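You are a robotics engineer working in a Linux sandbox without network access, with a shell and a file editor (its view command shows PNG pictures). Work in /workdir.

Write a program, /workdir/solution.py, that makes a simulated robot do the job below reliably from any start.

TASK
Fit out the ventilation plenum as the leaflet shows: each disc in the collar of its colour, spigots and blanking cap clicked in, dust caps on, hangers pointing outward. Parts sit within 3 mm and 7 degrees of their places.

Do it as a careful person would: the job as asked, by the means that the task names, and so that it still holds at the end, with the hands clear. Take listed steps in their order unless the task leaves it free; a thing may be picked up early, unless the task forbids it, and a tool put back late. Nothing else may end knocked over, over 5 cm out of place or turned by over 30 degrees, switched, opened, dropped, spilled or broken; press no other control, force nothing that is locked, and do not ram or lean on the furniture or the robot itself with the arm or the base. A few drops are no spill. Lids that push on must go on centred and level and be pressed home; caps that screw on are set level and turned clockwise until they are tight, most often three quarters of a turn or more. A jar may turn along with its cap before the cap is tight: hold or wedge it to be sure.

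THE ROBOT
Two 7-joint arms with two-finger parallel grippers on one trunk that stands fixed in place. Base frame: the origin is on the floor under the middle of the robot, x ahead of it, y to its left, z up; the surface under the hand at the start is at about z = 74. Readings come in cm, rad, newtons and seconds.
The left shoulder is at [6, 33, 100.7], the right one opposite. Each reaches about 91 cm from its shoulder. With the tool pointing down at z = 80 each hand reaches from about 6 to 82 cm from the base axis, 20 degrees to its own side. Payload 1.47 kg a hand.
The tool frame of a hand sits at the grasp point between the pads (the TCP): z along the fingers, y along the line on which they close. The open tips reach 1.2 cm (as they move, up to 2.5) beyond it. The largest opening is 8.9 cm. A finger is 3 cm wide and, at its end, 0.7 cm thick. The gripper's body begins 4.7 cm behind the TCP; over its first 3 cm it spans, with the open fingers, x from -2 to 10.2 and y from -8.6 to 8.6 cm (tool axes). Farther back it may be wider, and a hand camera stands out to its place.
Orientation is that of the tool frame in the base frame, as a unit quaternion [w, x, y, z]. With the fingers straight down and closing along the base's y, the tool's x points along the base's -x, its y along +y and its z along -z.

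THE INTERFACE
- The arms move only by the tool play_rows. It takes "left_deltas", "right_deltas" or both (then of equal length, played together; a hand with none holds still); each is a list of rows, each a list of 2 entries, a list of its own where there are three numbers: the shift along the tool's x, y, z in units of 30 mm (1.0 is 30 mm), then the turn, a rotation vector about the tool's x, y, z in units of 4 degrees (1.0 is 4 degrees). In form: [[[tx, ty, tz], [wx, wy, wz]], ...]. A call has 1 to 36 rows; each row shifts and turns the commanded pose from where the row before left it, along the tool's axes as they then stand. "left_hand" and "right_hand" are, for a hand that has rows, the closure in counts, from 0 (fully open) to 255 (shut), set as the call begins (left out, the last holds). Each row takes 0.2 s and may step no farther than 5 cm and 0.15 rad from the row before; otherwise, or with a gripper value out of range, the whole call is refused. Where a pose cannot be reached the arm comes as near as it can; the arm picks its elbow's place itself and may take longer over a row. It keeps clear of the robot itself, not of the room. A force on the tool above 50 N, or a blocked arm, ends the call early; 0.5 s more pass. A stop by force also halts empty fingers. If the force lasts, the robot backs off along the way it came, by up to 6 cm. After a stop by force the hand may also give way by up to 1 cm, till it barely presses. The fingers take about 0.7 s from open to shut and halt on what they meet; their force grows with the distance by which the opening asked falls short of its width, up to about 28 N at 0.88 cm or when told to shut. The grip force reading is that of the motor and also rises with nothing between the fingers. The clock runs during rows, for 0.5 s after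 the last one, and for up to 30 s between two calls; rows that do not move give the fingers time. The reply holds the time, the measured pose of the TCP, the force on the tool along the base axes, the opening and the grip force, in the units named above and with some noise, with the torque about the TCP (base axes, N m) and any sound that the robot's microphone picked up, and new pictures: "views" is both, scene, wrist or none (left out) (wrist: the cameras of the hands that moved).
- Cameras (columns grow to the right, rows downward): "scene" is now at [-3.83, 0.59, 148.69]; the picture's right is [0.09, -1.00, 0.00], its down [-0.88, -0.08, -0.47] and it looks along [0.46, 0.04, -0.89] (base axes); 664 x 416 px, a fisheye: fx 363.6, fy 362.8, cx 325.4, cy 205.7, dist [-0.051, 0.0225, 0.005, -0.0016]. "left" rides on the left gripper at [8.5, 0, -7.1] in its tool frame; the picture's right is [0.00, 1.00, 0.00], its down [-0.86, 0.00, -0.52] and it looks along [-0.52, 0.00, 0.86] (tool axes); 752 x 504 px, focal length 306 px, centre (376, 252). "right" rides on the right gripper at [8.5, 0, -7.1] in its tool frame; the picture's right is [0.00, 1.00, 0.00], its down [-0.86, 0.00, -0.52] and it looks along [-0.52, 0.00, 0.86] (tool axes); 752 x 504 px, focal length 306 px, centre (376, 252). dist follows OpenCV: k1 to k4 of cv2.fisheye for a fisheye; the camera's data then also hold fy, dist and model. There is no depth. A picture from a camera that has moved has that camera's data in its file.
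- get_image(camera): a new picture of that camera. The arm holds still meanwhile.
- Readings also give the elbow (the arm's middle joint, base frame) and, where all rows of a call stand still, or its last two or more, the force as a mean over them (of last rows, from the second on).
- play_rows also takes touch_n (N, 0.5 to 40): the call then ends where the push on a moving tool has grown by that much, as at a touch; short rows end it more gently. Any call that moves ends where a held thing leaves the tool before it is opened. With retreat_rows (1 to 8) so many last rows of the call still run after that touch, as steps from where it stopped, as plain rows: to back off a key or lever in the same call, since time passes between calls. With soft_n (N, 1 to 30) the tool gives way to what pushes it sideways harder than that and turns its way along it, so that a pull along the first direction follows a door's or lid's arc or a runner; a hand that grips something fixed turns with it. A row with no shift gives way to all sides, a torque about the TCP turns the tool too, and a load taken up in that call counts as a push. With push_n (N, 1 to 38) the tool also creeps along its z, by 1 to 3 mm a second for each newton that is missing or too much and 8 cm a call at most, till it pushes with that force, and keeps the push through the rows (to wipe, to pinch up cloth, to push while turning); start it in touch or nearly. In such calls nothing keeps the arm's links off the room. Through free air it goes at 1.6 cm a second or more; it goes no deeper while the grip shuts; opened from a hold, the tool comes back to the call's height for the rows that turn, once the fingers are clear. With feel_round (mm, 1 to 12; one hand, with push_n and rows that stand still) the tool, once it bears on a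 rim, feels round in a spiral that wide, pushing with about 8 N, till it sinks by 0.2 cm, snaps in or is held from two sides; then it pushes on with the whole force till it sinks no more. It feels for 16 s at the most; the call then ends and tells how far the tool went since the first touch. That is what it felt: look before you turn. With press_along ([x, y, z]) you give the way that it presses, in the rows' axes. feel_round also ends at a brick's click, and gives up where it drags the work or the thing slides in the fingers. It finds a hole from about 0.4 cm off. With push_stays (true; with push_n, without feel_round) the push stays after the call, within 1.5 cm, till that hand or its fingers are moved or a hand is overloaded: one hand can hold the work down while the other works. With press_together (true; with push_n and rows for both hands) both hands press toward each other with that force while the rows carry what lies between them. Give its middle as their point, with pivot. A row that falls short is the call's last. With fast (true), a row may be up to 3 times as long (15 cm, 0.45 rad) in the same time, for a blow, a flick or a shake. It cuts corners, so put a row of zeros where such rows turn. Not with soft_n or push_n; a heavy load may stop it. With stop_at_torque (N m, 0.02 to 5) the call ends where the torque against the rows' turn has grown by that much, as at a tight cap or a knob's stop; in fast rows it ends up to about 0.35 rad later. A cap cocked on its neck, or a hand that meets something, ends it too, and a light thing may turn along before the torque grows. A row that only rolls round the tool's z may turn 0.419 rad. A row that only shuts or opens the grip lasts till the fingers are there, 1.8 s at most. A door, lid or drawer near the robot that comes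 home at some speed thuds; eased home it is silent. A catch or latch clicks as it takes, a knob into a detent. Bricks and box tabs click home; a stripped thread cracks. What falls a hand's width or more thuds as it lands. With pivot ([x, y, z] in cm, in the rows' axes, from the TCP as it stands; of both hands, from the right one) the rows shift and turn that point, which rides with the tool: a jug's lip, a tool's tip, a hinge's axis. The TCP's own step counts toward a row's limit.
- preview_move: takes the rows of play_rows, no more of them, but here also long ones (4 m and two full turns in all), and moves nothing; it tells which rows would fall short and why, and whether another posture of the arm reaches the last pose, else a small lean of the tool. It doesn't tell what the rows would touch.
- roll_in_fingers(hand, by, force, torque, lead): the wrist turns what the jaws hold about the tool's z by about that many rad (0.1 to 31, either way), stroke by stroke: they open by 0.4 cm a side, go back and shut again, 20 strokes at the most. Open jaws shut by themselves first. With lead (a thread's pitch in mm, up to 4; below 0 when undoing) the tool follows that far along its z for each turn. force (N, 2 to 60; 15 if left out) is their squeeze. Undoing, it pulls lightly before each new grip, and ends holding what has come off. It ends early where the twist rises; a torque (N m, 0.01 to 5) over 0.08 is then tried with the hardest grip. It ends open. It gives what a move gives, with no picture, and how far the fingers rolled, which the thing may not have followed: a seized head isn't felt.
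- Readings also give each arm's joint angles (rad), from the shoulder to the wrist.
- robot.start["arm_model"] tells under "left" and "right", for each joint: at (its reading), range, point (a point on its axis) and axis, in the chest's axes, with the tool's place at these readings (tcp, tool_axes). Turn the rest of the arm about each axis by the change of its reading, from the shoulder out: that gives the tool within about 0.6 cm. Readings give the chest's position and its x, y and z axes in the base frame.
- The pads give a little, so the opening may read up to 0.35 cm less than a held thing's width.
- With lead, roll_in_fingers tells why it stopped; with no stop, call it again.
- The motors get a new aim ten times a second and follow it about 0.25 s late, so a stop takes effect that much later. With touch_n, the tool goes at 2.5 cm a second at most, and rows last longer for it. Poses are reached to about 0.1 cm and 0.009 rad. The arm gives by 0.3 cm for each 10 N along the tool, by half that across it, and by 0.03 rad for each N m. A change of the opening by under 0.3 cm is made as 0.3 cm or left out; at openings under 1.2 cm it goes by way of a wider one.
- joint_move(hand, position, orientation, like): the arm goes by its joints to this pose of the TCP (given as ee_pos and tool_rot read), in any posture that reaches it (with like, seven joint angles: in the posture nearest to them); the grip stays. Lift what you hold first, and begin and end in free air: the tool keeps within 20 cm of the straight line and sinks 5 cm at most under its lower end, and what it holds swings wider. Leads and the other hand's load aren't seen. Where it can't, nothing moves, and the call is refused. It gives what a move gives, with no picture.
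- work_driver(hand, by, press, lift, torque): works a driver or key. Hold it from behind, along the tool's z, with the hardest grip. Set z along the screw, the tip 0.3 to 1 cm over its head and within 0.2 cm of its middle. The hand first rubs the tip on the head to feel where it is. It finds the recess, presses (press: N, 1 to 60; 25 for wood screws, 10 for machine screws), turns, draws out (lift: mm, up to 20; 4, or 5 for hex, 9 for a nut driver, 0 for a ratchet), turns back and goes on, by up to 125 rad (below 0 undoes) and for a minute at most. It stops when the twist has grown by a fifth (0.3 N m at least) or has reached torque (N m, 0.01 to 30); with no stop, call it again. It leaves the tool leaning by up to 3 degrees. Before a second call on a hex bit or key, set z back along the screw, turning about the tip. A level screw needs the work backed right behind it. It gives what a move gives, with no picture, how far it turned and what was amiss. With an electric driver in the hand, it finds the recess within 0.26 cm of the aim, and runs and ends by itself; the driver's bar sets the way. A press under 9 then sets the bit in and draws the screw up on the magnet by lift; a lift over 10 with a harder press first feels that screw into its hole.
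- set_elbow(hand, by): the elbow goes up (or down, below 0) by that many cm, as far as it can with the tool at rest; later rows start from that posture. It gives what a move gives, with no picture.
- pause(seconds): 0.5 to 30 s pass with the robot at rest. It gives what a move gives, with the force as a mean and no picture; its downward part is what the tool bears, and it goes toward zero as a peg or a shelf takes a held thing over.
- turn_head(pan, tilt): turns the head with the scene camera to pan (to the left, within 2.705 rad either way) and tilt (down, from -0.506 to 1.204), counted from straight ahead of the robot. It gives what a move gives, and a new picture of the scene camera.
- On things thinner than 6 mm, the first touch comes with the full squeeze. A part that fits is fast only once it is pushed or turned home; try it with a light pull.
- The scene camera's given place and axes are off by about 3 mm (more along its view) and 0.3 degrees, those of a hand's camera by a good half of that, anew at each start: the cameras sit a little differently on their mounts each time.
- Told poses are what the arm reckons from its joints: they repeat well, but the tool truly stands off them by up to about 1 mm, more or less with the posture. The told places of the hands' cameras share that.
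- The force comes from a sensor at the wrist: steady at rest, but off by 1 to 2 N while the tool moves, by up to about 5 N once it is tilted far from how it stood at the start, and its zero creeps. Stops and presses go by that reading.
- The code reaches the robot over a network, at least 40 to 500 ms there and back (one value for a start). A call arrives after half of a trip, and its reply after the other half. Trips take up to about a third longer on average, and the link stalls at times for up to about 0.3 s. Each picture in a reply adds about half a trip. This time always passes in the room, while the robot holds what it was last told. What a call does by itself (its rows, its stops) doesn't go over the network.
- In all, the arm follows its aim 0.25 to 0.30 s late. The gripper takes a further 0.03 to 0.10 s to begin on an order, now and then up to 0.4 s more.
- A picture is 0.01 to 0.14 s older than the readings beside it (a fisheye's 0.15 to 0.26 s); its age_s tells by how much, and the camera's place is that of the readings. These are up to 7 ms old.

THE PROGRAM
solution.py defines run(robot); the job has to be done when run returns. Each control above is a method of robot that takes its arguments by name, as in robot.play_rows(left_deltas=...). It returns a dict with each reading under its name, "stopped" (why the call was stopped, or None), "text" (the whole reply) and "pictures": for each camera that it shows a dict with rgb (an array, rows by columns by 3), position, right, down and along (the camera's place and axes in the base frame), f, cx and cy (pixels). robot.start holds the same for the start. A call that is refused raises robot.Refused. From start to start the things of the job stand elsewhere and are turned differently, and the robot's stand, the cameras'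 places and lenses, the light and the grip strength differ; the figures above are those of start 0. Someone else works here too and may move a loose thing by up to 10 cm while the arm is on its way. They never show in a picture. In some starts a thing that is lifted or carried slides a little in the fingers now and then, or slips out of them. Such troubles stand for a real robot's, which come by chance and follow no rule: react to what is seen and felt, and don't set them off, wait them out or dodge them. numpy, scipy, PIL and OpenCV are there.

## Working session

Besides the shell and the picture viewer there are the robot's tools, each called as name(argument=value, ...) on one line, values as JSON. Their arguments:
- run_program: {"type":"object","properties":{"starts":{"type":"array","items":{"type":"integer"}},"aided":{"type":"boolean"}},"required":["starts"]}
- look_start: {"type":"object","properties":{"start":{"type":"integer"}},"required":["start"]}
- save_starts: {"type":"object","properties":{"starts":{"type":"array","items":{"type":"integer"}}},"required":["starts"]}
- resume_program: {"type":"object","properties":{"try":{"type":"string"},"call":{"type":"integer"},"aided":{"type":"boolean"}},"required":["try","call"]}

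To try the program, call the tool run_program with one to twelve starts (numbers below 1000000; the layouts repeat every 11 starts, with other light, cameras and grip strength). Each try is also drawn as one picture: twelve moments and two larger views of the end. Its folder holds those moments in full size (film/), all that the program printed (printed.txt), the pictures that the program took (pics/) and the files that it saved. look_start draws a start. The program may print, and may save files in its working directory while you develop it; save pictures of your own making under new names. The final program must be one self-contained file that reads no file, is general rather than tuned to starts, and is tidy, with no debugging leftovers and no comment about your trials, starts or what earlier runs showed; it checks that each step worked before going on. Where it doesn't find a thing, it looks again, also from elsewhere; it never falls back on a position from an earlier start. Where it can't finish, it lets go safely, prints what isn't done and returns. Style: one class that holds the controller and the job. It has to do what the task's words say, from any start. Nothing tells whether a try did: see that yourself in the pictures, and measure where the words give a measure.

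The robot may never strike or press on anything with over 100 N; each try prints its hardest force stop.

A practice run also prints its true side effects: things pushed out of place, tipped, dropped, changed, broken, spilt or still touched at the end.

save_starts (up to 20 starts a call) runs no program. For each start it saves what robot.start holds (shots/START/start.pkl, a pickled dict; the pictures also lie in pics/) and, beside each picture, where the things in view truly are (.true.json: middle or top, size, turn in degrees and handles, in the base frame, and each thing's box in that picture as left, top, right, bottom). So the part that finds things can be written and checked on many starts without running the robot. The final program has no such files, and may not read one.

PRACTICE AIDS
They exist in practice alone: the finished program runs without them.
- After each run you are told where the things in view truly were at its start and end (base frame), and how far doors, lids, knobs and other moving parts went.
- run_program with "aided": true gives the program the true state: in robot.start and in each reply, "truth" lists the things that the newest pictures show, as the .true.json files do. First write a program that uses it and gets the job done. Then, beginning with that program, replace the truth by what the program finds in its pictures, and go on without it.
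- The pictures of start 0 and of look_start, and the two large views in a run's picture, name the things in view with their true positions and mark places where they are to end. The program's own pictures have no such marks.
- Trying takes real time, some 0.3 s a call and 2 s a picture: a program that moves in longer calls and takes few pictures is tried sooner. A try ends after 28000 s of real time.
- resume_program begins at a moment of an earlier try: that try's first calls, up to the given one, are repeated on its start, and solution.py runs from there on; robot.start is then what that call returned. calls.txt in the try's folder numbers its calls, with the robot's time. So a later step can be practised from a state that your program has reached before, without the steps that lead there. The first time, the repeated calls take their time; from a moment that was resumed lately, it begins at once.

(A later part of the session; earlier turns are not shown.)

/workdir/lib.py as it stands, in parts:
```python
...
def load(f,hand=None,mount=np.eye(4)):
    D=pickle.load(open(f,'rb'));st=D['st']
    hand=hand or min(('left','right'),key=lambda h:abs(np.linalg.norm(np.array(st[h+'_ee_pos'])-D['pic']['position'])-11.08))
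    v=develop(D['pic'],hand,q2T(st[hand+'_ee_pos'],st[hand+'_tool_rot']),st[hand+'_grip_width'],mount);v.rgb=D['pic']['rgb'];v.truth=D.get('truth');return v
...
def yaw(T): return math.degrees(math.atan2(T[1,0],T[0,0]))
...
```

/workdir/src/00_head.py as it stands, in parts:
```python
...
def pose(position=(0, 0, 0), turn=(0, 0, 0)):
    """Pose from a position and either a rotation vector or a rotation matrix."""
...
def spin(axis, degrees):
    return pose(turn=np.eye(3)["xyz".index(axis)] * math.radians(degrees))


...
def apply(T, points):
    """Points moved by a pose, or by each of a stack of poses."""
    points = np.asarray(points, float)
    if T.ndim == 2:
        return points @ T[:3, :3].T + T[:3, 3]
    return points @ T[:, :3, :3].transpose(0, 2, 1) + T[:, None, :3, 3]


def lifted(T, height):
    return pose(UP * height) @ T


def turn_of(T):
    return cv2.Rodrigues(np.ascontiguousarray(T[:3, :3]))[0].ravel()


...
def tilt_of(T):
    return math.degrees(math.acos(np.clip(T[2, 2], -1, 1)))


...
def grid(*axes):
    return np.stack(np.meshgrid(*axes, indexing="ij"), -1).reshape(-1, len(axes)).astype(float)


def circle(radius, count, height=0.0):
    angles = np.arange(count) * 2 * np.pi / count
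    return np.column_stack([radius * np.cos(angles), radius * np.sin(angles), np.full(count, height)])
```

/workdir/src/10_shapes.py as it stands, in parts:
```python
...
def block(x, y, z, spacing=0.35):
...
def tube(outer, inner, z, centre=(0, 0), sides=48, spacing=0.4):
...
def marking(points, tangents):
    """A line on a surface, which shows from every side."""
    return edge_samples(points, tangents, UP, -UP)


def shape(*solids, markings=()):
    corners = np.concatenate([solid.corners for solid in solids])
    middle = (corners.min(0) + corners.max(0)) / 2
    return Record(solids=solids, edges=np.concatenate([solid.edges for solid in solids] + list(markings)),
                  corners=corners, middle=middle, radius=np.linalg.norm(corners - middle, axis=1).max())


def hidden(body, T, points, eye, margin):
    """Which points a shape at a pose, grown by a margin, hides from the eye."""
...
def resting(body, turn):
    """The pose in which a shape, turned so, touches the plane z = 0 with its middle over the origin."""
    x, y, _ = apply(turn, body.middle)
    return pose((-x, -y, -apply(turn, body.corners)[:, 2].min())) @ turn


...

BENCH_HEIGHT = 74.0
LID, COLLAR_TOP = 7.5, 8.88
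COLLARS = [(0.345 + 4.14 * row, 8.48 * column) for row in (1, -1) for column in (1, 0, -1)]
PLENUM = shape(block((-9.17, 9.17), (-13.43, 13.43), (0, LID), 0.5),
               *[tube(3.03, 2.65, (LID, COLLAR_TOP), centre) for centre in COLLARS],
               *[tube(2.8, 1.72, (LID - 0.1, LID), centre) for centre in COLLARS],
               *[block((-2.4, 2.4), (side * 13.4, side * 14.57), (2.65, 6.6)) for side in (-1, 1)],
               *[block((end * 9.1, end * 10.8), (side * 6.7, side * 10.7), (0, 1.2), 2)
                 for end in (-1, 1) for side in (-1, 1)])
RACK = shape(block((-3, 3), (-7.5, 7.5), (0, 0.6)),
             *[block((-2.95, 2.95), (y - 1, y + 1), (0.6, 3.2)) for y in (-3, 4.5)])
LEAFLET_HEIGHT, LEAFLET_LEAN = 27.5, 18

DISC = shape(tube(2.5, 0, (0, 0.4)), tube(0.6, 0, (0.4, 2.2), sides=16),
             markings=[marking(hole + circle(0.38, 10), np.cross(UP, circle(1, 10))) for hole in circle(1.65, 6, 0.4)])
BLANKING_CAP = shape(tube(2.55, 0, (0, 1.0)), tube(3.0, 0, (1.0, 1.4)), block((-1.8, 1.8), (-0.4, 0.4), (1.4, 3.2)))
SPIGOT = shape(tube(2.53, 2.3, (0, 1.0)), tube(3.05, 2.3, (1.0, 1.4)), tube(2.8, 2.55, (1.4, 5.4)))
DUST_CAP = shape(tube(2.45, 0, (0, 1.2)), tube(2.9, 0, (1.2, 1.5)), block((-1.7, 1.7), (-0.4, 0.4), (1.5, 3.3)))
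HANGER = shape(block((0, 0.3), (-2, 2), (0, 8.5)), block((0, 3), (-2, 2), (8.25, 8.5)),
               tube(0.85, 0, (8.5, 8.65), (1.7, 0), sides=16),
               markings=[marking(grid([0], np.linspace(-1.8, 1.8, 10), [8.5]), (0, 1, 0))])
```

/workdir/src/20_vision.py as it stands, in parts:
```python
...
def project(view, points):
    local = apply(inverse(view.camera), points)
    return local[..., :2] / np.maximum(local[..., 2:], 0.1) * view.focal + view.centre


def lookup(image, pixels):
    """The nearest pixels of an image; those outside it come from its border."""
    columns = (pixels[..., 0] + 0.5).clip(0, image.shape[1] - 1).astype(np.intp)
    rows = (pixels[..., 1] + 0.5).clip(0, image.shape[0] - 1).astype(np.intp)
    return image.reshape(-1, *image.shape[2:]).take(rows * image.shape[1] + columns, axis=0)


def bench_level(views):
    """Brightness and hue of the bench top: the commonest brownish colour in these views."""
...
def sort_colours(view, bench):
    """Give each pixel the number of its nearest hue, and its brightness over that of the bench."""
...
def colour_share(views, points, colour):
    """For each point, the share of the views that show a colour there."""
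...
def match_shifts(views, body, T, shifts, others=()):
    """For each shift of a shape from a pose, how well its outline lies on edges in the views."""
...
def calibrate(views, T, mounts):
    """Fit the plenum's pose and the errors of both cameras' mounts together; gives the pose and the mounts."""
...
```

View /workdir/v/a.png

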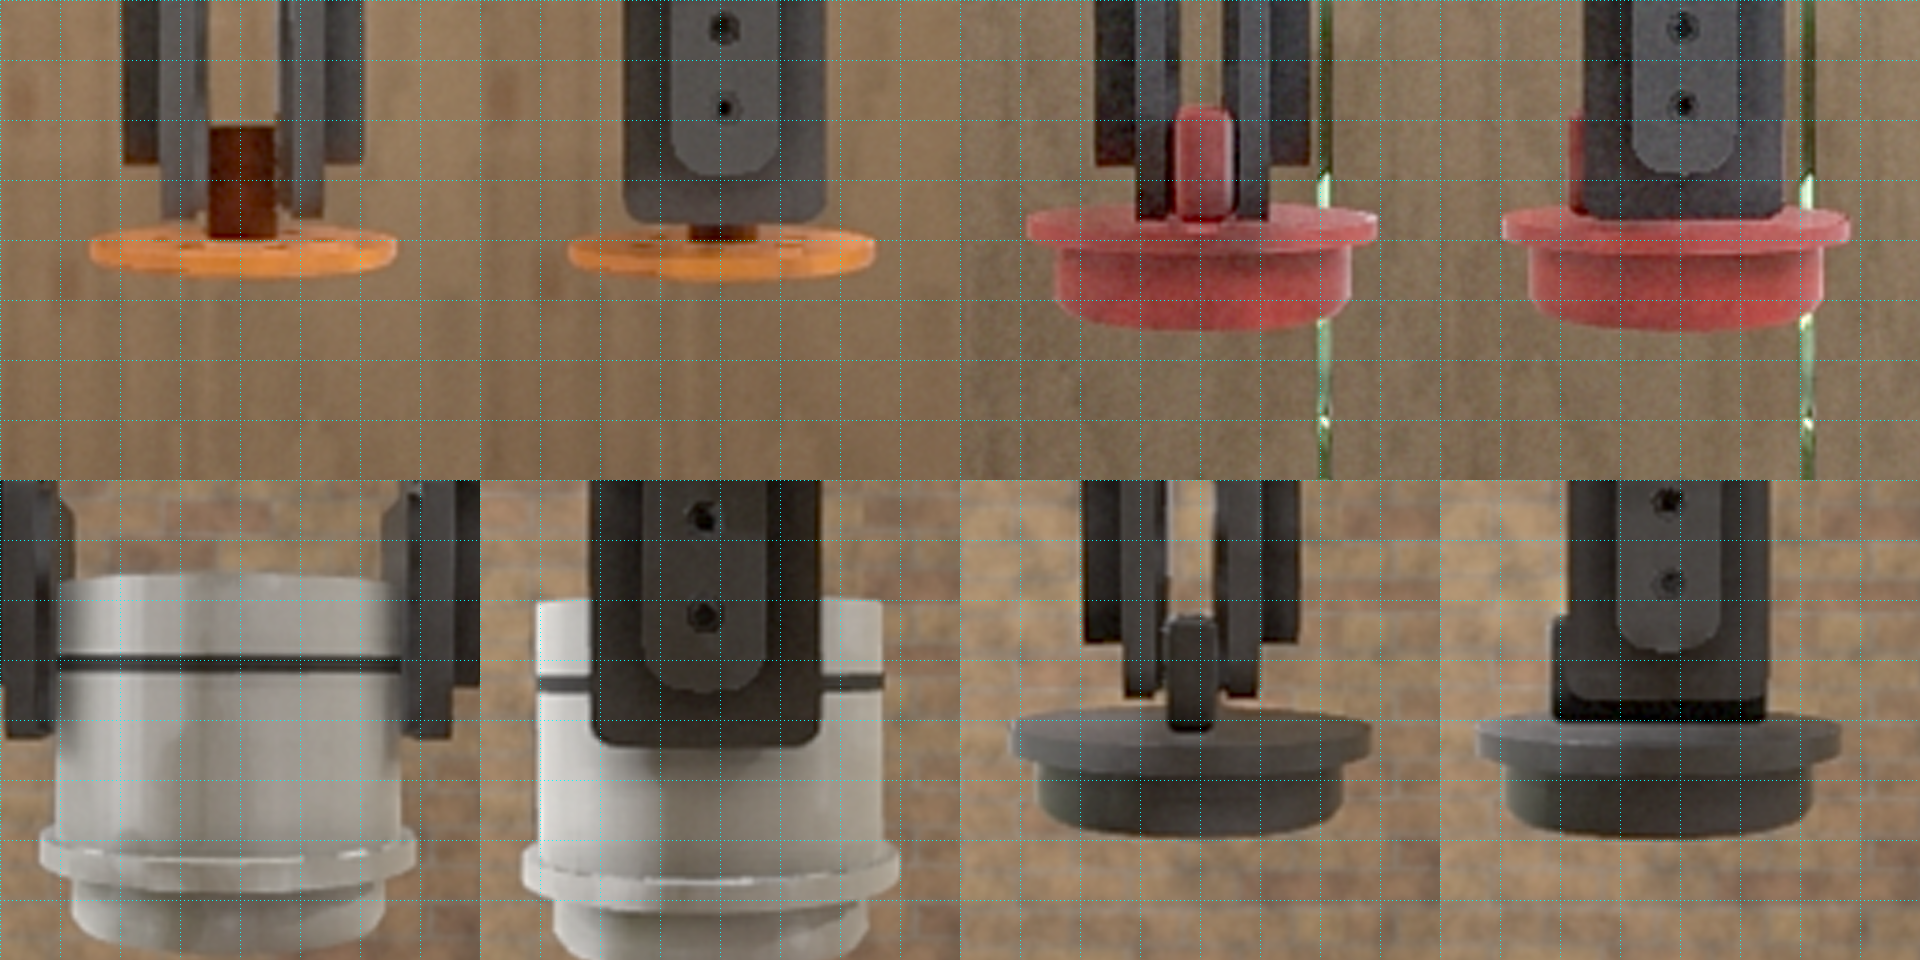

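```bash
cd /workdir && python - <<'E'
s=open('src/10_shapes.py').read()
i=s.index('BENCH_HEIGHT = 74.0')
s=s[:i]+'''BENCH_HEIGHT = 74.0
LID, COLLAR_TOP = 7.5, 8.9
COLLARS = [(0.345 + 4.14 * row, 8.48 * column) for row in (1, -1) for column in (1, 0, -1)]
PLENUM = shape(block((-9.18, 9.18), (-13.45, 13.45), (0, LID), 0.5),
               *[tube(3.03, 2.64, (LID, COLLAR_TOP), centre) for centre in COLLARS],
               *[tube(2.8, 1.72, (LID - 0.1, LID), centre) for centre in COLLARS],
               *[block((-2.4, 2.4), (side * 13.4, side * 14.6), (2.65, 6.65)) for side in (-1, 1)],
               *[block((end * 9.1, end * 10.8), (side * 6.7, side * 10.7), (0, 1.2), 2)
                 for end in (-1, 1) for side in (-1, 1)])
RACK = shape(block((-3, 3), (-7.5, 7.5), (0, 0.6)),
             *[block((-2.93, 2.93), (y - 1, y + 1), (0.6, 3.1)) for y in (-3, 4.5)])
LEAFLET_HEIGHT, LEAFLET_LEAN = 27.5, 18

DISC = shape(tube(2.52, 0, (0, 0.4)), tube(0.58, 0, (0.4, 2.2), sides=16, spacing=0.7),
             markings=[marking(hole + circle(0.35, 8), np.cross(UP, circle(1, 8))) for hole in circle(1.36, 6, 0.39)])
BLANKING_CAP = shape(tube(2.48, 0, (0, 1.0)), tube(3.0, 0, (1.0, 1.4)),
                     block((-1.75, 1.75), (-0.37, 0.37), (1.4, 3.2), 0.5))
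SPIGOT = shape(tube(2.48, 2.3, (0, 1.0)), tube(3.05, 2.3, (1.0, 1.4)), tube(2.79, 2.56, (1.4, 5.4)))
DUST_CAP = shape(tube(2.4, 0, (0, 1.2)), tube(2.89, 0, (1.2, 1.5)), block((-1.72, 1.72), (-0.37, 0.37), (1.5, 3.3), 0.5))
HANGER = shape(block((0, 0.2), (-2, 2), (0.05, 8.5)), block((0, 3), (-2, 2), (8.25, 8.5)),
               tube(0.82, 0, (8.5, 8.7), (1.68, 0), sides=16),
               markings=[marking(grid([0], np.linspace(-1.8, 1.8, 10), [8.5]), (0, 1, 0))])


def rests(body, tilts, period, step, height=0.0):
    """Poses in which a shape may lie on the bench: each tilt at headings up to its period."""
    return [lifted(resting(body, spin("z", heading) @ spin("y", tilt)), height)
            for tilt in tilts for heading in range(0, period, step)]


# probe: the height at which its colour shows; slack: how far a fit may move it from a pose of rest.
FLAT, FREE = (0.5, 0.5, 0.03, 0, 0, 5), (0.5, 0.5, 0.3, 4, 4, 5)
KINDS = {
    "rack": Record(body=RACK, probe=1.0, slack=FLAT, rests=rests(RACK, [0], 360, 6)),
    "hanger": Record(body=HANGER, probe=2.0, slack=FREE,
                     rests=rests(HANGER, [71, 82, 93], 360, 8) + rests(HANGER, [65], 360, 8, 0.3)),
    "disc": Record(body=DISC, probe=0.4, slack=FLAT, rests=rests(DISC, [0], 60, 10)),
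    "blanking cap": Record(body=BLANKING_CAP, probe=1.4, slack=FLAT, rests=rests(BLANKING_CAP, [0], 180, 10)),
    "spigot": Record(body=SPIGOT, probe=2.5, slack=FLAT, rests=rests(SPIGOT, [0], 1, 1)),
    "dust cap": Record(body=DUST_CAP, probe=1.5, slack=FLAT, rests=rests(DUST_CAP, [0], 180, 10)),
}
'''
open('src/10_shapes.py','w').write(s)
E
cat > src/30_maps.py <<'E'


# ---------------------------------------------------------------- maps of the bench

CELL = 0.3
MAP_ORIGIN, MAP_SIZE = np.array([5.0, -90.0]), (600, 370)


def cells_of(points):
    """Map coordinates, as the column and row of a picture, of points in the base frame."""
    return (np.asarray(points)[..., :2] - MAP_ORIGIN) / CELL


def points_of(mask, height):
    rows, columns = np.nonzero(mask)
    return np.column_stack([np.column_stack([columns, rows]) * CELL + MAP_ORIGIN, np.full(len(rows), height)])


def paint(image, points, value):
    """Fill the convex hull of points on a map."""
    hull = cv2.convexHull(np.round(cells_of(points) * 16).astype(np.int32))
    return cv2.fillConvexPoly(image, hull, float(value), shift=4)


def region(points):
    return paint(np.zeros(MAP_SIZE, np.uint8), points, 1) > 0


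def brush(radius):
    return cv2.getStructuringElement(cv2.MORPH_ELLIPSE, (2 * round(radius / CELL) + 1,) * 2)


def grown(mask, radius):
    """A mask grown by a radius, or shrunk if that is negative."""
    return (cv2.dilate if radius > 0 else cv2.erode)(mask.astype(np.uint8), brush(abs(radius))) > 0


def patches(mask):
    """The connected parts of a mask, the largest first."""
    _, labels, stats, _ = cv2.connectedComponentsWithStats(mask.astype(np.uint8))
    return (labels == number + 1 for number in np.argsort(-stats[1:, cv2.CC_STAT_AREA]))


def colour_map(views, colour, area, height):
    shares = np.zeros(MAP_SIZE, np.float32)
    shares[area] = colour_share(views, points_of(area, height), colour)
    return shares


def height_map(things, ground, omit=None):
    """The ground raised to the tops of the things' solids, without the solids that stand centred on omit."""
    outlines = [apply(thing.pose, solid.corners) for thing in things for solid in thing.body.solids]
    heights = np.zeros(MAP_SIZE, np.float32)
    for corners in sorted(outlines, key=lambda corners: corners[:, 2].max()):
        if omit is None or np.linalg.norm(corners.mean(0)[:2] - omit[:2, 3]) > 0.5:
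            paint(heights, corners, corners[:, 2].max())
    return np.maximum(heights, ground)


def headroom(heights, tools, points):
    """For each pose, how far the lowest of the points that ride with it stands over a height map."""
    room = []
    for first in range(0, len(tools), 100):
        moved = apply(tools[first:first + 100], points)
        room.extend((moved[..., 2] - lookup(heights, cells_of(moved))).min(1))
    return np.array(room)


# ---------------------------------------------------------------- finding things

def find_plenum(views):
    """The plenum's pose from its pattern of coloured collars, or None."""
    area = region(grid((20, 95), (-55, 55)))
    shares = [colour_map(views, colour, area, BENCH_HEIGHT + COLLAR_TOP - 0.4) for colour in DISC_COLOURS]
    ring = brush(3.1).astype(np.float32)
    ring[3:-3, 3:-3] -= brush(2.2)
    rings = np.max([cv2.filter2D(share, -1, ring / ring.sum()) for share in shares], axis=0)
    places = points_of(grown(rings > 0.25, 12) & area, BENCH_HEIGHT)
    if not len(places):
        return None
    found = []
    for heading in range(-88, 90, 4):
        offsets = apply(spin("z", heading), [(*centre, 0) for centre in COLLARS])
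        score = lookup(rings, cells_of(places[:, None] + offsets)).sum(1)
        found.append((score.max(), pose(places[score.argmax()]) @ spin("z", heading)))
    T = max(found, key=lambda item: item[0])[1]
    T, support = fit(views, PLENUM, T, (1, 1, 0.1, 0, 0, 3), reaches=(8, 6, 6, 5, 5, 4))
    return T if support > 0.2 else None


def find_bench(views, area, plenum):
    """The bench top, as the hull of its colour around the plenum."""
    top = grown(grown(colour_map(views, "bench", area, plenum[2, 3]) > 0.55, -1.5), 1.5)
    top |= grown(region(apply(plenum, PLENUM.corners)), 8)
    return region(points_of(next(patches(grown(top, 3))) & top & ~grown(region(apply(plenum, PLENUM.corners)), 8), 0))


def find_leaflet(views, area, level):
    """The leaflet as a stair of blocks behind its foot line, or None."""
    sheet = grown(grown(colour_map(views, "white", area, level) > 0.6, 1.5), -3)
    sheet = grown(next(patches(sheet), sheet), 1.5)
    if sheet.sum() * CELL ** 2 < 100:
        return None
    hull = cv2.convexHull(points_of(sheet, 0)[:, :2].astype(np.float32))
    corners = cv2.approxPolyDP(hull, 1.2, True)[:, 0].astype(float)
    a, b = min(zip(corners, np.roll(corners, -1, axis=0)), key=lambda side: side[1][1] - side[0][1])
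    half, slope = np.linalg.norm(b - a) / 2 + 1.5, math.tan(math.radians(LEAFLET_LEAN))
    steps = [block((height * slope, 20), (-half, half), (0, min(height + 2.5, LEAFLET_HEIGHT)), 50)
             for height in np.arange(0, LEAFLET_HEIGHT, 2.5)]
    heading = math.degrees(math.atan2(b[0] - a[0], a[1] - b[1]))
    return Record(body=shape(*steps), pose=pose((*(a + b) / 2, level)) @ spin("z", heading))


def clearest(views, point, others, count):
    """The nearest few views that show a point."""
    def shows(view):
        eye = view.camera[:3, 3]
        return lookup(view.free, project(view, point)) and not any(
            hidden(other.body, other.pose, point[None], eye, 0)[0] for other in others)
    return sorted(filter(shows, views), key=lambda view: np.linalg.norm(view.camera[:3, 3] - point))[:count]


def find_things(views, kind, colour, area, level, others):
    """Fitted poses and their support for the things of a kind and colour in an area, the best first."""
    tinted = colour_map(views, colour, area, level + kind.probe) > 0.4
    tinted = grown(tinted, 0.3) & grown(grown(tinted, -0.3), 0.6)
    found = []
    for patch in patches(grown(grown(tinted, 2), -3) & area):
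        places = points_of(patch, level)
        middle = places.mean(0)
        near = clearest(views, middle + UP * kind.probe, others, 4)
        if not near:
            continue
        scores = np.array([match_shifts(near, kind.body, pose(middle) @ rest, places - middle) for rest in kind.rests])
        while scores.max() > 0.18:
            rest, place = np.unravel_index(scores.argmax(), scores.shape)
            found.append(fit(near, kind.body, pose(places[place]) @ kind.rests[rest], kind.slack, others))
            scores[:, np.linalg.norm(places - places[place], axis=1) < 4] = 0
    return sorted(found, key=lambda item: -item[1])
E
cat > t9.py <<'E'
from lib import *
ims=[]
for k in map(int,sys.argv[1:]):
    t0=time.time()
    vs=[load(f) for f in sorted(glob.glob(f'runs/005_start{k}/s_*.pkl'))]
    for h in('left','right'):
        b=bench_level([v for v in vs if v.hand==h])
        for v in vs:
            if v.hand==h: sort_colours(v,b)
    T=find_plenum([vs[0],vs[3]]);T0=T
    T,m=calibrate(vs,T,dict(left=np.eye(4),right=np.eye(4)));print(k,'plenum',T[:3,3],round(yaw(T),2),(T0-T)[:2,3],round(fit(vs,PLENUM,T,(.1,)*6,reaches=(2,))[1],2),[np.r_[m[h][:3,3],np.degrees(turn_of(m[h]))] for h in m],round(time.time()-t0,1))
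    area=region(apply(T,grid((-35,45),(-75,75),[0])));bench=find_bench(vs,area,T);P=Record(body=PLENUM,pose=T)
    free=bench&~grown(region(apply(T,PLENUM.solids[0].corners)),.3)
    L=find_leaflet(vs,free&~grown(region(apply(T,PLENUM.corners)),5),74);print('  leaflet',L.pose[:3,3],round(yaw(L.pose),1),L.body.corners[:,1].max()*2-3)
    free&=~grown(region(apply(L.pose,L.body.corners)),1)
    truth={(t['name'],tuple(t['centre'])):t for v in vs for t in v.truth or []};things=[P,L];out=[]
    for name,col,n in [('rack','wood',1)]+[('disc',c,1) for c in DISC_COLOURS]+[('dust cap','red',5),('spigot','grey',5),('blanking cap','black',1),('hanger','grey',2)]:
        t1=time.time();f=find_things(vs,KINDS[name],col,free,74,[P]);s=f'{col} {name} {time.time()-t1:.1f}s:'
        for i,(Q,sup) in enumerate(f):
            b=KINDS[name].body;c=apply(Q,b.middle if name!='hanger' else (1.5,0,4.25))
            tt=min([t for t in truth.values() if name in t['name']],key=lambda t:np.linalg.norm(t['centre']-c),default=None)
            e=np.linalg.norm(tt['centre']-c) if tt else -1;per={'disc':60,'hanger':360,'spigot':1}.get(name,180)
            s+=f' {sup:.2f}/{e:.1f}'+(f"/{(yaw(Q@spin('y',-tilt_of(Q)))-tt['yaw']+per/2)%per-per/2:.0f}" if tt and per>1 and e<2 else '')+(f"/t{tilt_of(Q):.0f},{tt['tilt']}" if name=='hanger' and tt and e<2 else '')
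            if i<n and sup>.3:
                things.append(Record(body=b,pose=Q))
                if name in('spigot','blanking cap'): free&=~region(apply(Q,circle(3.5,16)))
        out.append(s)
    print('  ',' | '.join(out),round(time.time()-t0,1))
    H=height_map(things,np.where(bench,74,70).astype(np.float32));ims.append(cv2.applyColorMap(np.clip((H-70)*14,0,255).astype(np.uint8),cv2.COLORMAP_TURBO).transpose(1,0,2)[::-1,::-1,::-1])
sheet('v/a.png',ims,3)
E
python t9.py 0 1 2 3 4 5 6 7 8 9 10
```

```text
0 plenum [42.62 13.97 73.84] 0.08 [-0.07  0.35] 0.86 [array([ 0.11,  0.01, -0.37,  0.12,  0.19, -0.06]), array([-0.11, -0.01,  0.34, -0.04, -0.06,  0.1 ])] 1.1
  leaflet [65.45 12.   74.  ] 2.7 19.221082532805287
   wood rack 1.2s: 0.73/18.1 0.35/14.9 0.31/16.2 | orange disc 0.1s: 0.51/0.1/-3 | yellow disc 0.1s: 0.69/0.1/0 | green disc 0.1s: 0.68/0.1/-1 | blue disc 0.1s: 0.42/0.2/-1 | purple disc 0.1s: 0.46/0.1/-2 | red dust cap 0.4s: 0.75/0.1/-0 0.68/0.1/0 0.68/0.1/-1 0.67/0.1/0 0.53/0.1/-1 | grey spigot 0.4s: 0.73/53.8 0.69/63.7 0.67/0.1 0.64/0.1 0.64/0.1 0.17/11.5 0.16/34.1 0.16/47.8 0.15/24.6 0.14/39.1 | black blanking cap 0.1s: 0.62/0.1/-2 | grey hanger 11.8s: 0.71/0.2/-0/t73,71 0.67/0.4/0/t70,71 0.43/76.7 0.33/43.5 0.31/43.6 0.30/74.6 0.30/24.0 0.30/12.9 0.29/11.6 0.28/36.3 0.28/28.6 0.28/39.4 0.28/15.0 0.28/22.2 0.27/38.0 0.27/74.8 0.27/18.4 0.26/52.2 0.25/13.6 0.24/16.5 0.24/37.5 0.23/34.3 0.23/17.5 0.22/18.1 0.22/40.2 0.22/28.1 0.22/35.4 0.21/46.2 0.21/28.9 0.21/19.9 0.20/17.0 0.19/30.7 0.18/14.5 0.18/7.4 0.18/15.2 0.17/17.1 0.17/11.6 0.17/27.3 0.16/20.7 0.15/25.8 0.14/28.2 0.14/22.5 0.13/26.8 0.12/36.8 0.12/27.3 0.10/63.5 0.05/29.9 0.01/36.6 0.00/38.5 0.00/39.7 0.00/41.4 15.7
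1 plenum [57.64 -6.01 74.04] 0.07 [-0.   -0.02] 0.86 [array([ 0.04,  0.11, -0.  , -0.11,  0.03,  0.06]), array([-0.04, -0.11,  0.01,  0.21, -0.14, -0.01])] 1.1
  leaflet [85.55 -1.35 74.  ] -8.1 23.334522565327255
   wood rack 1.2s: 0.68/11.4 0.38/13.3 0.30/10.7 | orange disc 0.1s: 0.52/0.2/0 | yellow disc 0.1s: 0.68/0.1/-0 | green disc 0.0s: 0.67/0.2/2 | blue disc 0.1s: 0.71/0.1/1 | purple disc 0.1s: 0.67/0.0/1 | red dust cap 0.3s: 0.75/0.2/-0 0.70/0.2/1 0.67/0.2/1 0.65/0.1/-1 0.55/0.1/-0 | grey spigot 0.5s: 0.70/0.1 0.69/53.4 0.68/0.1 0.63/49.2 0.61/0.2 0.24/21.9 0.17/18.4 0.16/34.3 0.15/14.8 0.15/29.0 0.14/36.6 0.13/5.7 0.11/34.1 | black blanking cap 0.2s: 0.70/0.1/-1 0.33/45.2 | grey hanger 12.0s: 0.70/0.3/-0/t73,71 0.67/0.5/0/t72,71 0.40/75.2 0.37/30.3 0.33/73.8 0.31/14.7 0.31/20.4 0.30/18.3 0.27/31.9 0.27/43.0 0.26/22.1 0.26/28.0 0.26/22.4 0.26/18.5 0.25/23.0 0.24/31.7 0.23/38.0 0.23/47.9 0.23/42.0 0.23/4.2 0.22/17.9 0.22/33.3 0.22/31.7 0.18/37.3 0.18/24.9 0.17/24.5 0.17/31.7 0.16/28.8 0.16/37.1 0.15/25.2 0.15/27.3 0.15/21.5 0.14/17.0 0.13/34.6 0.10/18.8 0.05/24.6 15.7
2 plenum [57.46 -1.15 73.9 ] 0.03 [-0.04 -0.17] 0.87 [array([-0.11,  0.01,  0.07,  0.08, -0.13, -0.14]), array([ 0.11, -0.01, -0.09,  0.07, -0.05, -0.  ])] 1.0
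  leaflet [82.4  -0.45 74.  ] -1.6 21.908217213195915
   wood rack 1.5s: 0.68/9.5 0.39/15.1 0.35/36.7 0.34/34.2 0.33/31.8 0.28/5.3 | orange disc 0.1s: 0.52/0.2/1 | yellow disc 0.1s: 0.62/0.2/-0 | green disc 0.1s: 0.63/0.2/1 | blue disc 0.1s: 0.72/0.2/-0 | purple disc 0.0s: 0.66/0.1/0 | red dust cap 0.3s: 0.78/0.2/-1 0.69/0.2/-1 0.66/0.2/0 0.65/0.2/-1 0.62/0.2/-0 | grey spigot 0.6s: 0.67/0.2 0.67/52.5 0.67/29.7 0.65/0.2 0.55/0.3 0.47/5.4 0.26/12.3 0.18/36.0 0.17/40.6 0.16/33.0 0.15/32.4 0.14/41.7 0.14/32.2 0.13/11.2 0.12/32.2 0.12/12.9 0.12/48.8 0.12/47.2 0.11/17.0 0.11/44.3 0.11/54.0 0.11/20.0 0.10/7.1 0.10/29.6 0.07/17.9 | black blanking cap 0.2s: 0.64/0.3/-2 0.21/77.5 | grey hanger 9.5s: 0.69/0.4/-17/t72,71 0.68/0.4/0/t70,71 0.49/6.7 0.41/29.8 0.40/31.3 0.33/18.2 0.33/34.2 0.32/24.1 0.31/4.7 0.31/77.6 0.30/30.4 0.29/32.8 0.29/32.0 0.28/20.6 0.28/42.2 0.27/36.1 0.26/68.5 0.26/32.2 0.26/29.3 0.25/39.9 0.25/35.5 0.25/14.5 0.24/46.5 0.24/25.8 0.23/27.5 0.22/31.2 0.22/27.0 0.21/64.2 0.21/36.7 0.21/43.9 0.21/47.9 0.20/30.6 0.20/20.2 0.20/45.8 0.20/24.0 0.20/56.2 0.19/36.7 0.19/24.1 0.19/40.6 0.19/59.9 0.18/51.0 0.18/20.1 0.17/27.8 0.16/33.3 0.15/28.0 0.15/18.8 0.15/31.9 0.14/29.9 0.14/51.9 0.13/17.1 0.12/26.8 0.11/37.2 0.10/33.0 0.09/35.7 0.06/22.6 0.06/26.9 0.04/27.7 0.04/41.5 0.03/41.4 0.03/27.0 0.01/21.2 13.6
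3 plenum [62.62 -0.98 74.09] 0.01 [-0.01 -0.11] 0.85 [array([ 0.05, -0.06,  0.16,  0.02,  0.02,  0.01]), array([-0.05,  0.07, -0.13, -0.1 ,  0.01,  0.18])] 1.1
  leaflet [86.6  -1.05 74.  ] -3.0 23.131148054078338
   wood rack 1.0s: 0.68/8.4 0.40/5.2 0.34/5.3 | orange disc 0.1s: 0.55/0.1/4 | yellow disc 0.1s: 0.67/0.1/0 | green disc 0.1s: 0.63/0.1/1 | blue disc 0.1s: 0.72/0.1/-1 | purple disc 0.1s: 0.62/0.2/-1 | red dust cap 0.3s: 0.78/0.1/-0 0.66/0.1/0 0.65/0.1/0 0.65/0.1/-0 0.55/0.1/0 | grey spigot 0.4s: 0.67/0.2 0.65/0.1 0.64/0.1 0.62/0.1 0.36/0.6 0.22/10.7 0.16/33.7 0.16/18.4 0.14/23.1 0.14/30.8 0.14/12.7 0.14/16.0 0.13/30.1 | black blanking cap 0.1s: 0.59/0.1/4 0.23/100.0 | grey hanger 10.5s: 0.63/0.4/0/t72,71 0.61/0.3/0/t67,67 0.30/38.6 0.29/46.4 0.28/19.3 0.27/50.6 0.27/25.4 0.27/15.6 0.27/22.0 0.26/18.4 0.26/22.0 0.26/16.0 0.25/16.8 0.24/30.8 0.24/27.3 0.23/12.2 0.22/27.0 0.22/35.1 0.21/26.0 0.20/31.0 0.19/50.3 0.18/26.9 0.16/12.5 0.16/22.6 0.16/30.3 0.16/29.0 0.14/31.0 0.09/27.8 0.09/21.3 0.07/25.0 0.06/22.3 0.04/32.5 0.03/13.4 13.8
4 plenum [47.5   8.94 74.08] 0.1 [ 0.   -0.09] 0.86 [array([0.01, 0.04, 0.13, 0.04, 0.04, 0.11]), array([-0.01, -0.04, -0.11,  0.12, -0.03, -0.08])] 0.9
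  leaflet [73.25 11.1  74.  ] 6.0 37.403876926801466
   wood rack 1.6s: 0.66/14.9 0.34/12.5 0.30/18.2 0.22/32.4 0.18/26.1 | orange disc 0.1s: 0.51/0.1/4 | yellow disc 0.1s: 0.69/0.1/1 | green disc 0.0s: 0.67/0.1/-0 | blue disc 0.1s: 0.69/0.1/0 | purple disc 0.1s: 0.57/0.2/0 | red dust cap 0.4s: 0.75/0.1/-1 0.73/0.2/1 0.66/0.2/2 0.65/0.1/-2 0.49/0.2/1 | grey spigot 0.3s: 0.65/0.2 0.63/38.5 0.63/57.4 0.51/0.2 0.45/0.2 0.23/13.3 0.16/39.3 0.16/43.0 0.10/9.1 0.10/6.9 | black blanking cap 0.2s: 0.69/0.1/1 0.23/76.7 | grey hanger 6.8s: 0.57/0.3/0/t72,71 0.31/12.0 0.28/12.4 0.27/22.2 0.27/74.7 0.25/22.4 0.24/24.9 0.23/23.9 0.21/67.4 0.19/28.6 0.18/63.1 0.18/21.8 0.18/67.1 0.17/69.5 0.13/36.8 0.11/30.9 0.07/26.4 0.06/19.5 0.03/48.1 10.7
5 plenum [57.63  8.86 74.  ] -0.04 [0.07 0.2 ] 0.87 [array([-0.02,  0.  , -0.18, -0.03,  0.01,  0.15]), array([ 0.01, -0.  ,  0.18, -0.02,  0.07,  0.02])] 1.1
  leaflet [85.25  8.25 74.  ] 11.3 26.005000716321785
   wood rack 1.4s: 0.65/10.8 0.33/34.6 0.32/38.8 0.32/38.7 0.31/14.9 0.30/6.7 0.19/35.3 | orange disc 0.1s: 0.51/0.1/4 | yellow disc 0.1s: 0.68/0.2/0 | green disc 0.1s: 0.70/0.1/1 | blue disc 0.1s: 0.69/0.2/-1 | purple disc 0.1s: 0.58/0.2/1 | red dust cap 0.3s: 0.79/0.1/-0 0.76/0.2/-1 0.68/0.1/1 0.56/0.2/1 0.48/0.2/1 | grey spigot 0.4s: 0.72/0.2 0.65/61.5 0.65/49.3 0.54/0.1 0.20/15.3 0.19/20.7 0.16/58.3 0.16/48.5 0.16/50.4 0.16/54.4 0.15/56.0 0.14/33.3 0.00/40.9 | black blanking cap 0.3s: 0.68/0.1/-1 0.53/23.9 0.22/59.2 0.20/68.5 0.19/65.2 | grey hanger 15.7s: 0.69/0.3/0/t77,75 0.65/0.2/0/t71,71 0.49/25.5 0.40/20.2 0.39/31.5 0.36/39.5 0.36/58.9 0.35/37.2 0.35/33.5 0.35/89.5 0.34/20.0 0.33/62.1 0.32/12.8 0.32/42.1 0.31/45.3 0.30/70.3 0.28/17.8 0.28/37.5 0.28/38.0 0.28/32.2 0.27/14.7 0.27/66.0 0.27/65.5 0.27/59.2 0.27/88.2 0.26/86.4 0.26/4.1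 0.26/52.6 0.26/65.9 0.25/73.4 0.24/36.6 0.23/15.2 0.22/73.2 0.22/64.5 0.22/66.4 0.21/79.5 0.21/12.0 0.20/27.8 0.19/69.3 0.19/71.1 0.18/61.6 0.17/12.3 0.15/55.4 0.14/24.4 0.14/45.1 0.13/21.1 0.13/49.0 0.11/54.9 0.11/51.9 0.11/60.5 0.10/32.6 0.09/41.8 0.09/53.4 0.05/37.7 19.6
6 plenum [52.57  3.96 74.13] -0.05 [-0.02  0.05] 0.83 [array([ 0.07, -0.01,  0.02, -0.03,  0.1 ,  0.15]), array([-0.07,  0.01,  0.01,  0.09, -0.07,  0.15])] 1.1
  leaflet [77.75 -2.85 74.  ] 5.4 28.62760876357851
   wood rack 1.6s: 0.67/9.8 0.34/13.3 0.28/6.9 0.20/18.7 | orange disc 0.1s: 0.51/0.0/4 | yellow disc 0.1s: 0.47/0.1/-1 | green disc 0.1s: 0.68/0.1/0 | blue disc 0.1s: 0.67/0.2/1 | purple disc 0.1s: 0.57/0.1/-0 | red dust cap 0.4s: 0.65/0.1/0 0.63/0.2/-1 0.59/0.2/-1 0.57/0.2/-4 0.52/0.1/-1 | grey spigot 0.5s: 0.59/53.6 0.59/52.5 0.56/0.2 0.46/0.2 0.46/0.2 0.25/34.8 0.17/10.1 0.17/23.6 0.13/25.1 0.10/23.5 | black blanking cap 0.2s: 0.60/0.1/4 0.16/66.1 | grey hanger 12.0s: 0.71/0.4/1/t82,82 0.67/0.3/24/t71,71 0.44/62.3 0.41/32.0 0.40/40.1 0.36/26.7 0.36/4.1 0.34/40.6 0.31/14.0 0.30/36.5 0.29/55.2 0.28/36.1 0.27/40.7 0.24/56.7 0.23/49.9 0.23/36.1 0.23/15.8 0.23/39.8 0.23/47.8 0.23/61.9 0.22/52.9 0.22/57.0 0.22/32.1 0.21/44.6 0.21/43.1 0.21/16.7 0.21/17.2 0.21/37.2 0.18/41.5 0.18/36.2 0.18/18.0 0.16/23.7 0.16/26.1 0.16/46.4 0.16/19.9 0.15/49.9 0.03/28.2 0.02/33.5 16.3
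7 plenum [42.7   4.   73.94] 0.07 [ 0.   -0.18] 0.83 [array([ 0.07, -0.04,  0.11,  0.01,  0.03, -0.07]), array([-0.07,  0.04, -0.12, -0.08, -0.16,  0.09])] 1.1
  leaflet [66.35 17.1  74.  ] 3.6 24.04682978873065
   wood rack 1.2s: 0.69/15.7 0.32/17.6 0.31/14.7 | orange disc 0.1s: 0.48/0.2/2 | yellow disc 0.1s: 0.67/0.2/1 | green disc 0.1s: 0.64/0.3/-0 | blue disc 0.1s: 0.65/0.2/0 | purple disc 0.1s: 0.48/0.1/1 | red dust cap 0.4s: 0.72/0.2/2 0.70/0.1/-1 0.67/0.1/-1 0.54/0.2/-0 0.23/0.1/75 | grey spigot 0.6s: 0.61/0.1 0.60/0.1 0.59/53.4 0.58/50.2 0.58/0.1 0.27/24.4 0.18/26.5 0.16/11.0 0.14/30.6 0.13/29.9 0.13/27.2 0.13/41.0 | black blanking cap 0.1s: 0.59/0.1/3 | grey hanger 13.4s: 0.64/0.4/0/t69,71 0.60/0.4/1/t71,71 0.37/30.4 0.32/34.4 0.32/20.8 0.31/25.0 0.30/15.1 0.30/39.6 0.29/33.1 0.27/28.0 0.27/21.6 0.27/31.0 0.26/6.9 0.25/35.5 0.25/11.9 0.24/4.6 0.23/47.9 0.23/15.8 0.22/39.1 0.22/17.8 0.21/13.0 0.21/43.2 0.20/43.8 0.20/29.4 0.18/24.8 0.18/12.2 0.18/31.8 0.17/27.7 0.15/15.7 0.15/45.2 0.14/52.3 0.14/38.6 0.13/18.6 0.11/21.3 0.07/23.5 17.1
8 plenum [57.67 -5.88 74.17] 0.11 [0.03 0.07] 0.84 [array([-0.03,  0.03, -0.01,  0.03,  0.02,  0.08]), array([ 0.03, -0.03,  0.05,  0.1 ,  0.06, -0.11])] 1.1
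  leaflet [84.8  -6.15 74.  ] -1.0 34.50521697032128
   wood rack 1.2s: 0.68/18.3 0.29/19.7 0.28/17.7 | orange disc 0.1s: 0.49/0.1/-1 | yellow disc 0.1s: 0.66/0.1/0 | green disc 0.1s: 0.75/0.1/-0 | blue disc 0.1s: 0.70/0.1/0 | purple disc 0.1s: 0.60/0.1/0 | red dust cap 0.4s: 0.72/0.2/-1 0.64/0.2/3 0.62/0.2/1 0.62/0.2/1 0.49/0.1/2 | grey spigot 0.3s: 0.60/44.9 0.58/0.1 0.57/0.1 0.51/59.2 0.47/0.3 0.14/43.2 0.13/42.6 | black blanking cap 0.1s: 0.58/0.2/4 | grey hanger 8.3s: 0.65/0.1/-0/t71,71 0.63/0.4/0/t71,71 0.41/37.1 0.31/37.7 0.30/32.1 0.29/54.8 0.28/17.6 0.26/13.1 0.26/39.6 0.24/43.1 0.22/31.9 0.21/25.0 0.20/33.1 0.19/34.0 0.17/3.7 0.10/27.1 0.10/23.0 0.09/16.4 0.06/4.6 0.04/12.3 0.02/26.6 11.7
9 plenum [57.58  9.16 74.33] 0.03 [-0.06 -0.06] 0.85 [array([ 0.1 , -0.02,  0.1 ,  0.01,  0.06, -0.16]), array([-0.11,  0.02, -0.02, -0.07, -0.07,  0.05])] 1.0
  leaflet [81.95 26.25 74.  ] 0.8 21.902055207582695
   wood rack 1.1s: 0.67/24.3 0.33/25.4 0.26/22.2 | orange disc 0.1s: 0.41/0.2/-3 | yellow disc 0.1s: 0.64/0.2/0 | green disc 0.1s: 0.64/0.2/0 | blue disc 0.1s: 0.70/0.1/1 | purple disc 0.1s: 0.56/0.2/-0 | red dust cap 0.3s: 0.75/0.2/-1 0.62/0.2/-1 0.56/0.2/-2 0.40/0.3/1 0.39/0.2/1 | grey spigot 0.5s: 0.51/0.2 0.50/35.0 0.48/0.1 0.44/36.6 0.43/0.1 0.21/24.9 0.15/46.6 0.14/13.2 0.13/9.3 0.13/21.8 0.12/17.7 | black blanking cap 0.1s: 0.47/0.2/5 | grey hanger 10.7s: 0.65/0.2/0/t71,71 0.61/0.2/-1/t69,71 0.32/51.9 0.31/47.8 0.31/29.5 0.27/4.3 0.26/24.1 0.25/36.0 0.25/4.4 0.25/43.9 0.25/39.4 0.24/43.6 0.24/4.1 0.23/14.8 0.21/36.4 0.21/11.0 0.21/17.6 0.19/19.0 0.19/12.1 0.19/25.9 0.18/3.9 0.18/40.1 0.17/13.6 0.17/17.9 0.17/27.6 0.16/20.0 0.15/21.6 0.13/10.5 0.13/28.7 0.11/25.1 0.10/9.1 0.09/18.0 0.08/16.1 0.08/13.5 0.05/27.2 14.1
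10 plenum [62.55 -0.86 73.91] 0.1 [-0.08  0.16] 0.86 [array([ 0.04,  0.02, -0.13,  0.01,  0.03, -0.21]), array([-0.04, -0.02,  0.11,  0.08,  0.02,  0.  ])] 1.0
  leaflet [85.25  0.9  74.  ] -3.9 22.25061777864543
   wood rack 1.0s: 0.51/5.5 0.33/4.9 0.30/4.8 | orange disc 0.0s: 0.56/0.2/-6 | yellow disc 0.1s: 0.71/0.1/0 | green disc 0.0s: 0.67/0.1/2 | blue disc 0.1s: 0.69/0.1/-0 | purple disc 0.0s: 0.47/0.1/-1 | red dust cap 0.4s: 0.73/0.1/1 0.73/0.1/1 0.72/0.2/-2 0.71/0.2/-3 0.69/0.1/1 | grey spigot 0.3s: 0.72/0.0 0.71/0.1 0.67/0.1 0.66/67.5 0.64/42.6 0.24/23.0 0.18/66.2 0.18/60.0 0.17/48.0 0.15/51.4 0.13/61.4 0.11/52.0 | black blanking cap 0.2s: 0.71/0.2/-1 0.29/78.0 | grey hanger 10.5s: 0.72/0.3/179/t94,94 0.71/0.4/-169/t95,93 0.43/48.7 0.38/70.1 0.35/16.8 0.32/56.9 0.32/20.5 0.31/29.4 0.31/55.0 0.30/87.6 0.30/11.8 0.30/21.2 0.29/46.2 0.28/42.3 0.28/12.0 0.28/60.9 0.28/49.7 0.28/45.0 0.27/89.3 0.27/20.6 0.25/18.4 0.25/23.4 0.25/24.2 0.25/42.5 0.25/38.6 0.24/25.3 0.22/30.4 0.21/21.8 0.21/30.8 0.21/33.3 0.21/26.8 0.20/15.0 0.20/61.7 0.19/25.3 0.19/27.9 0.18/26.3 0.16/21.0 0.15/28.8 0.15/15.8 0.14/20.4 0.13/46.4 0.12/32.7 0.11/71.0 0.10/37.4 0.10/39.7 0.10/34.8 0.09/74.7 0.07/17.4 0.07/22.4 0.03/29.0 0.03/40.8 13.7
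```

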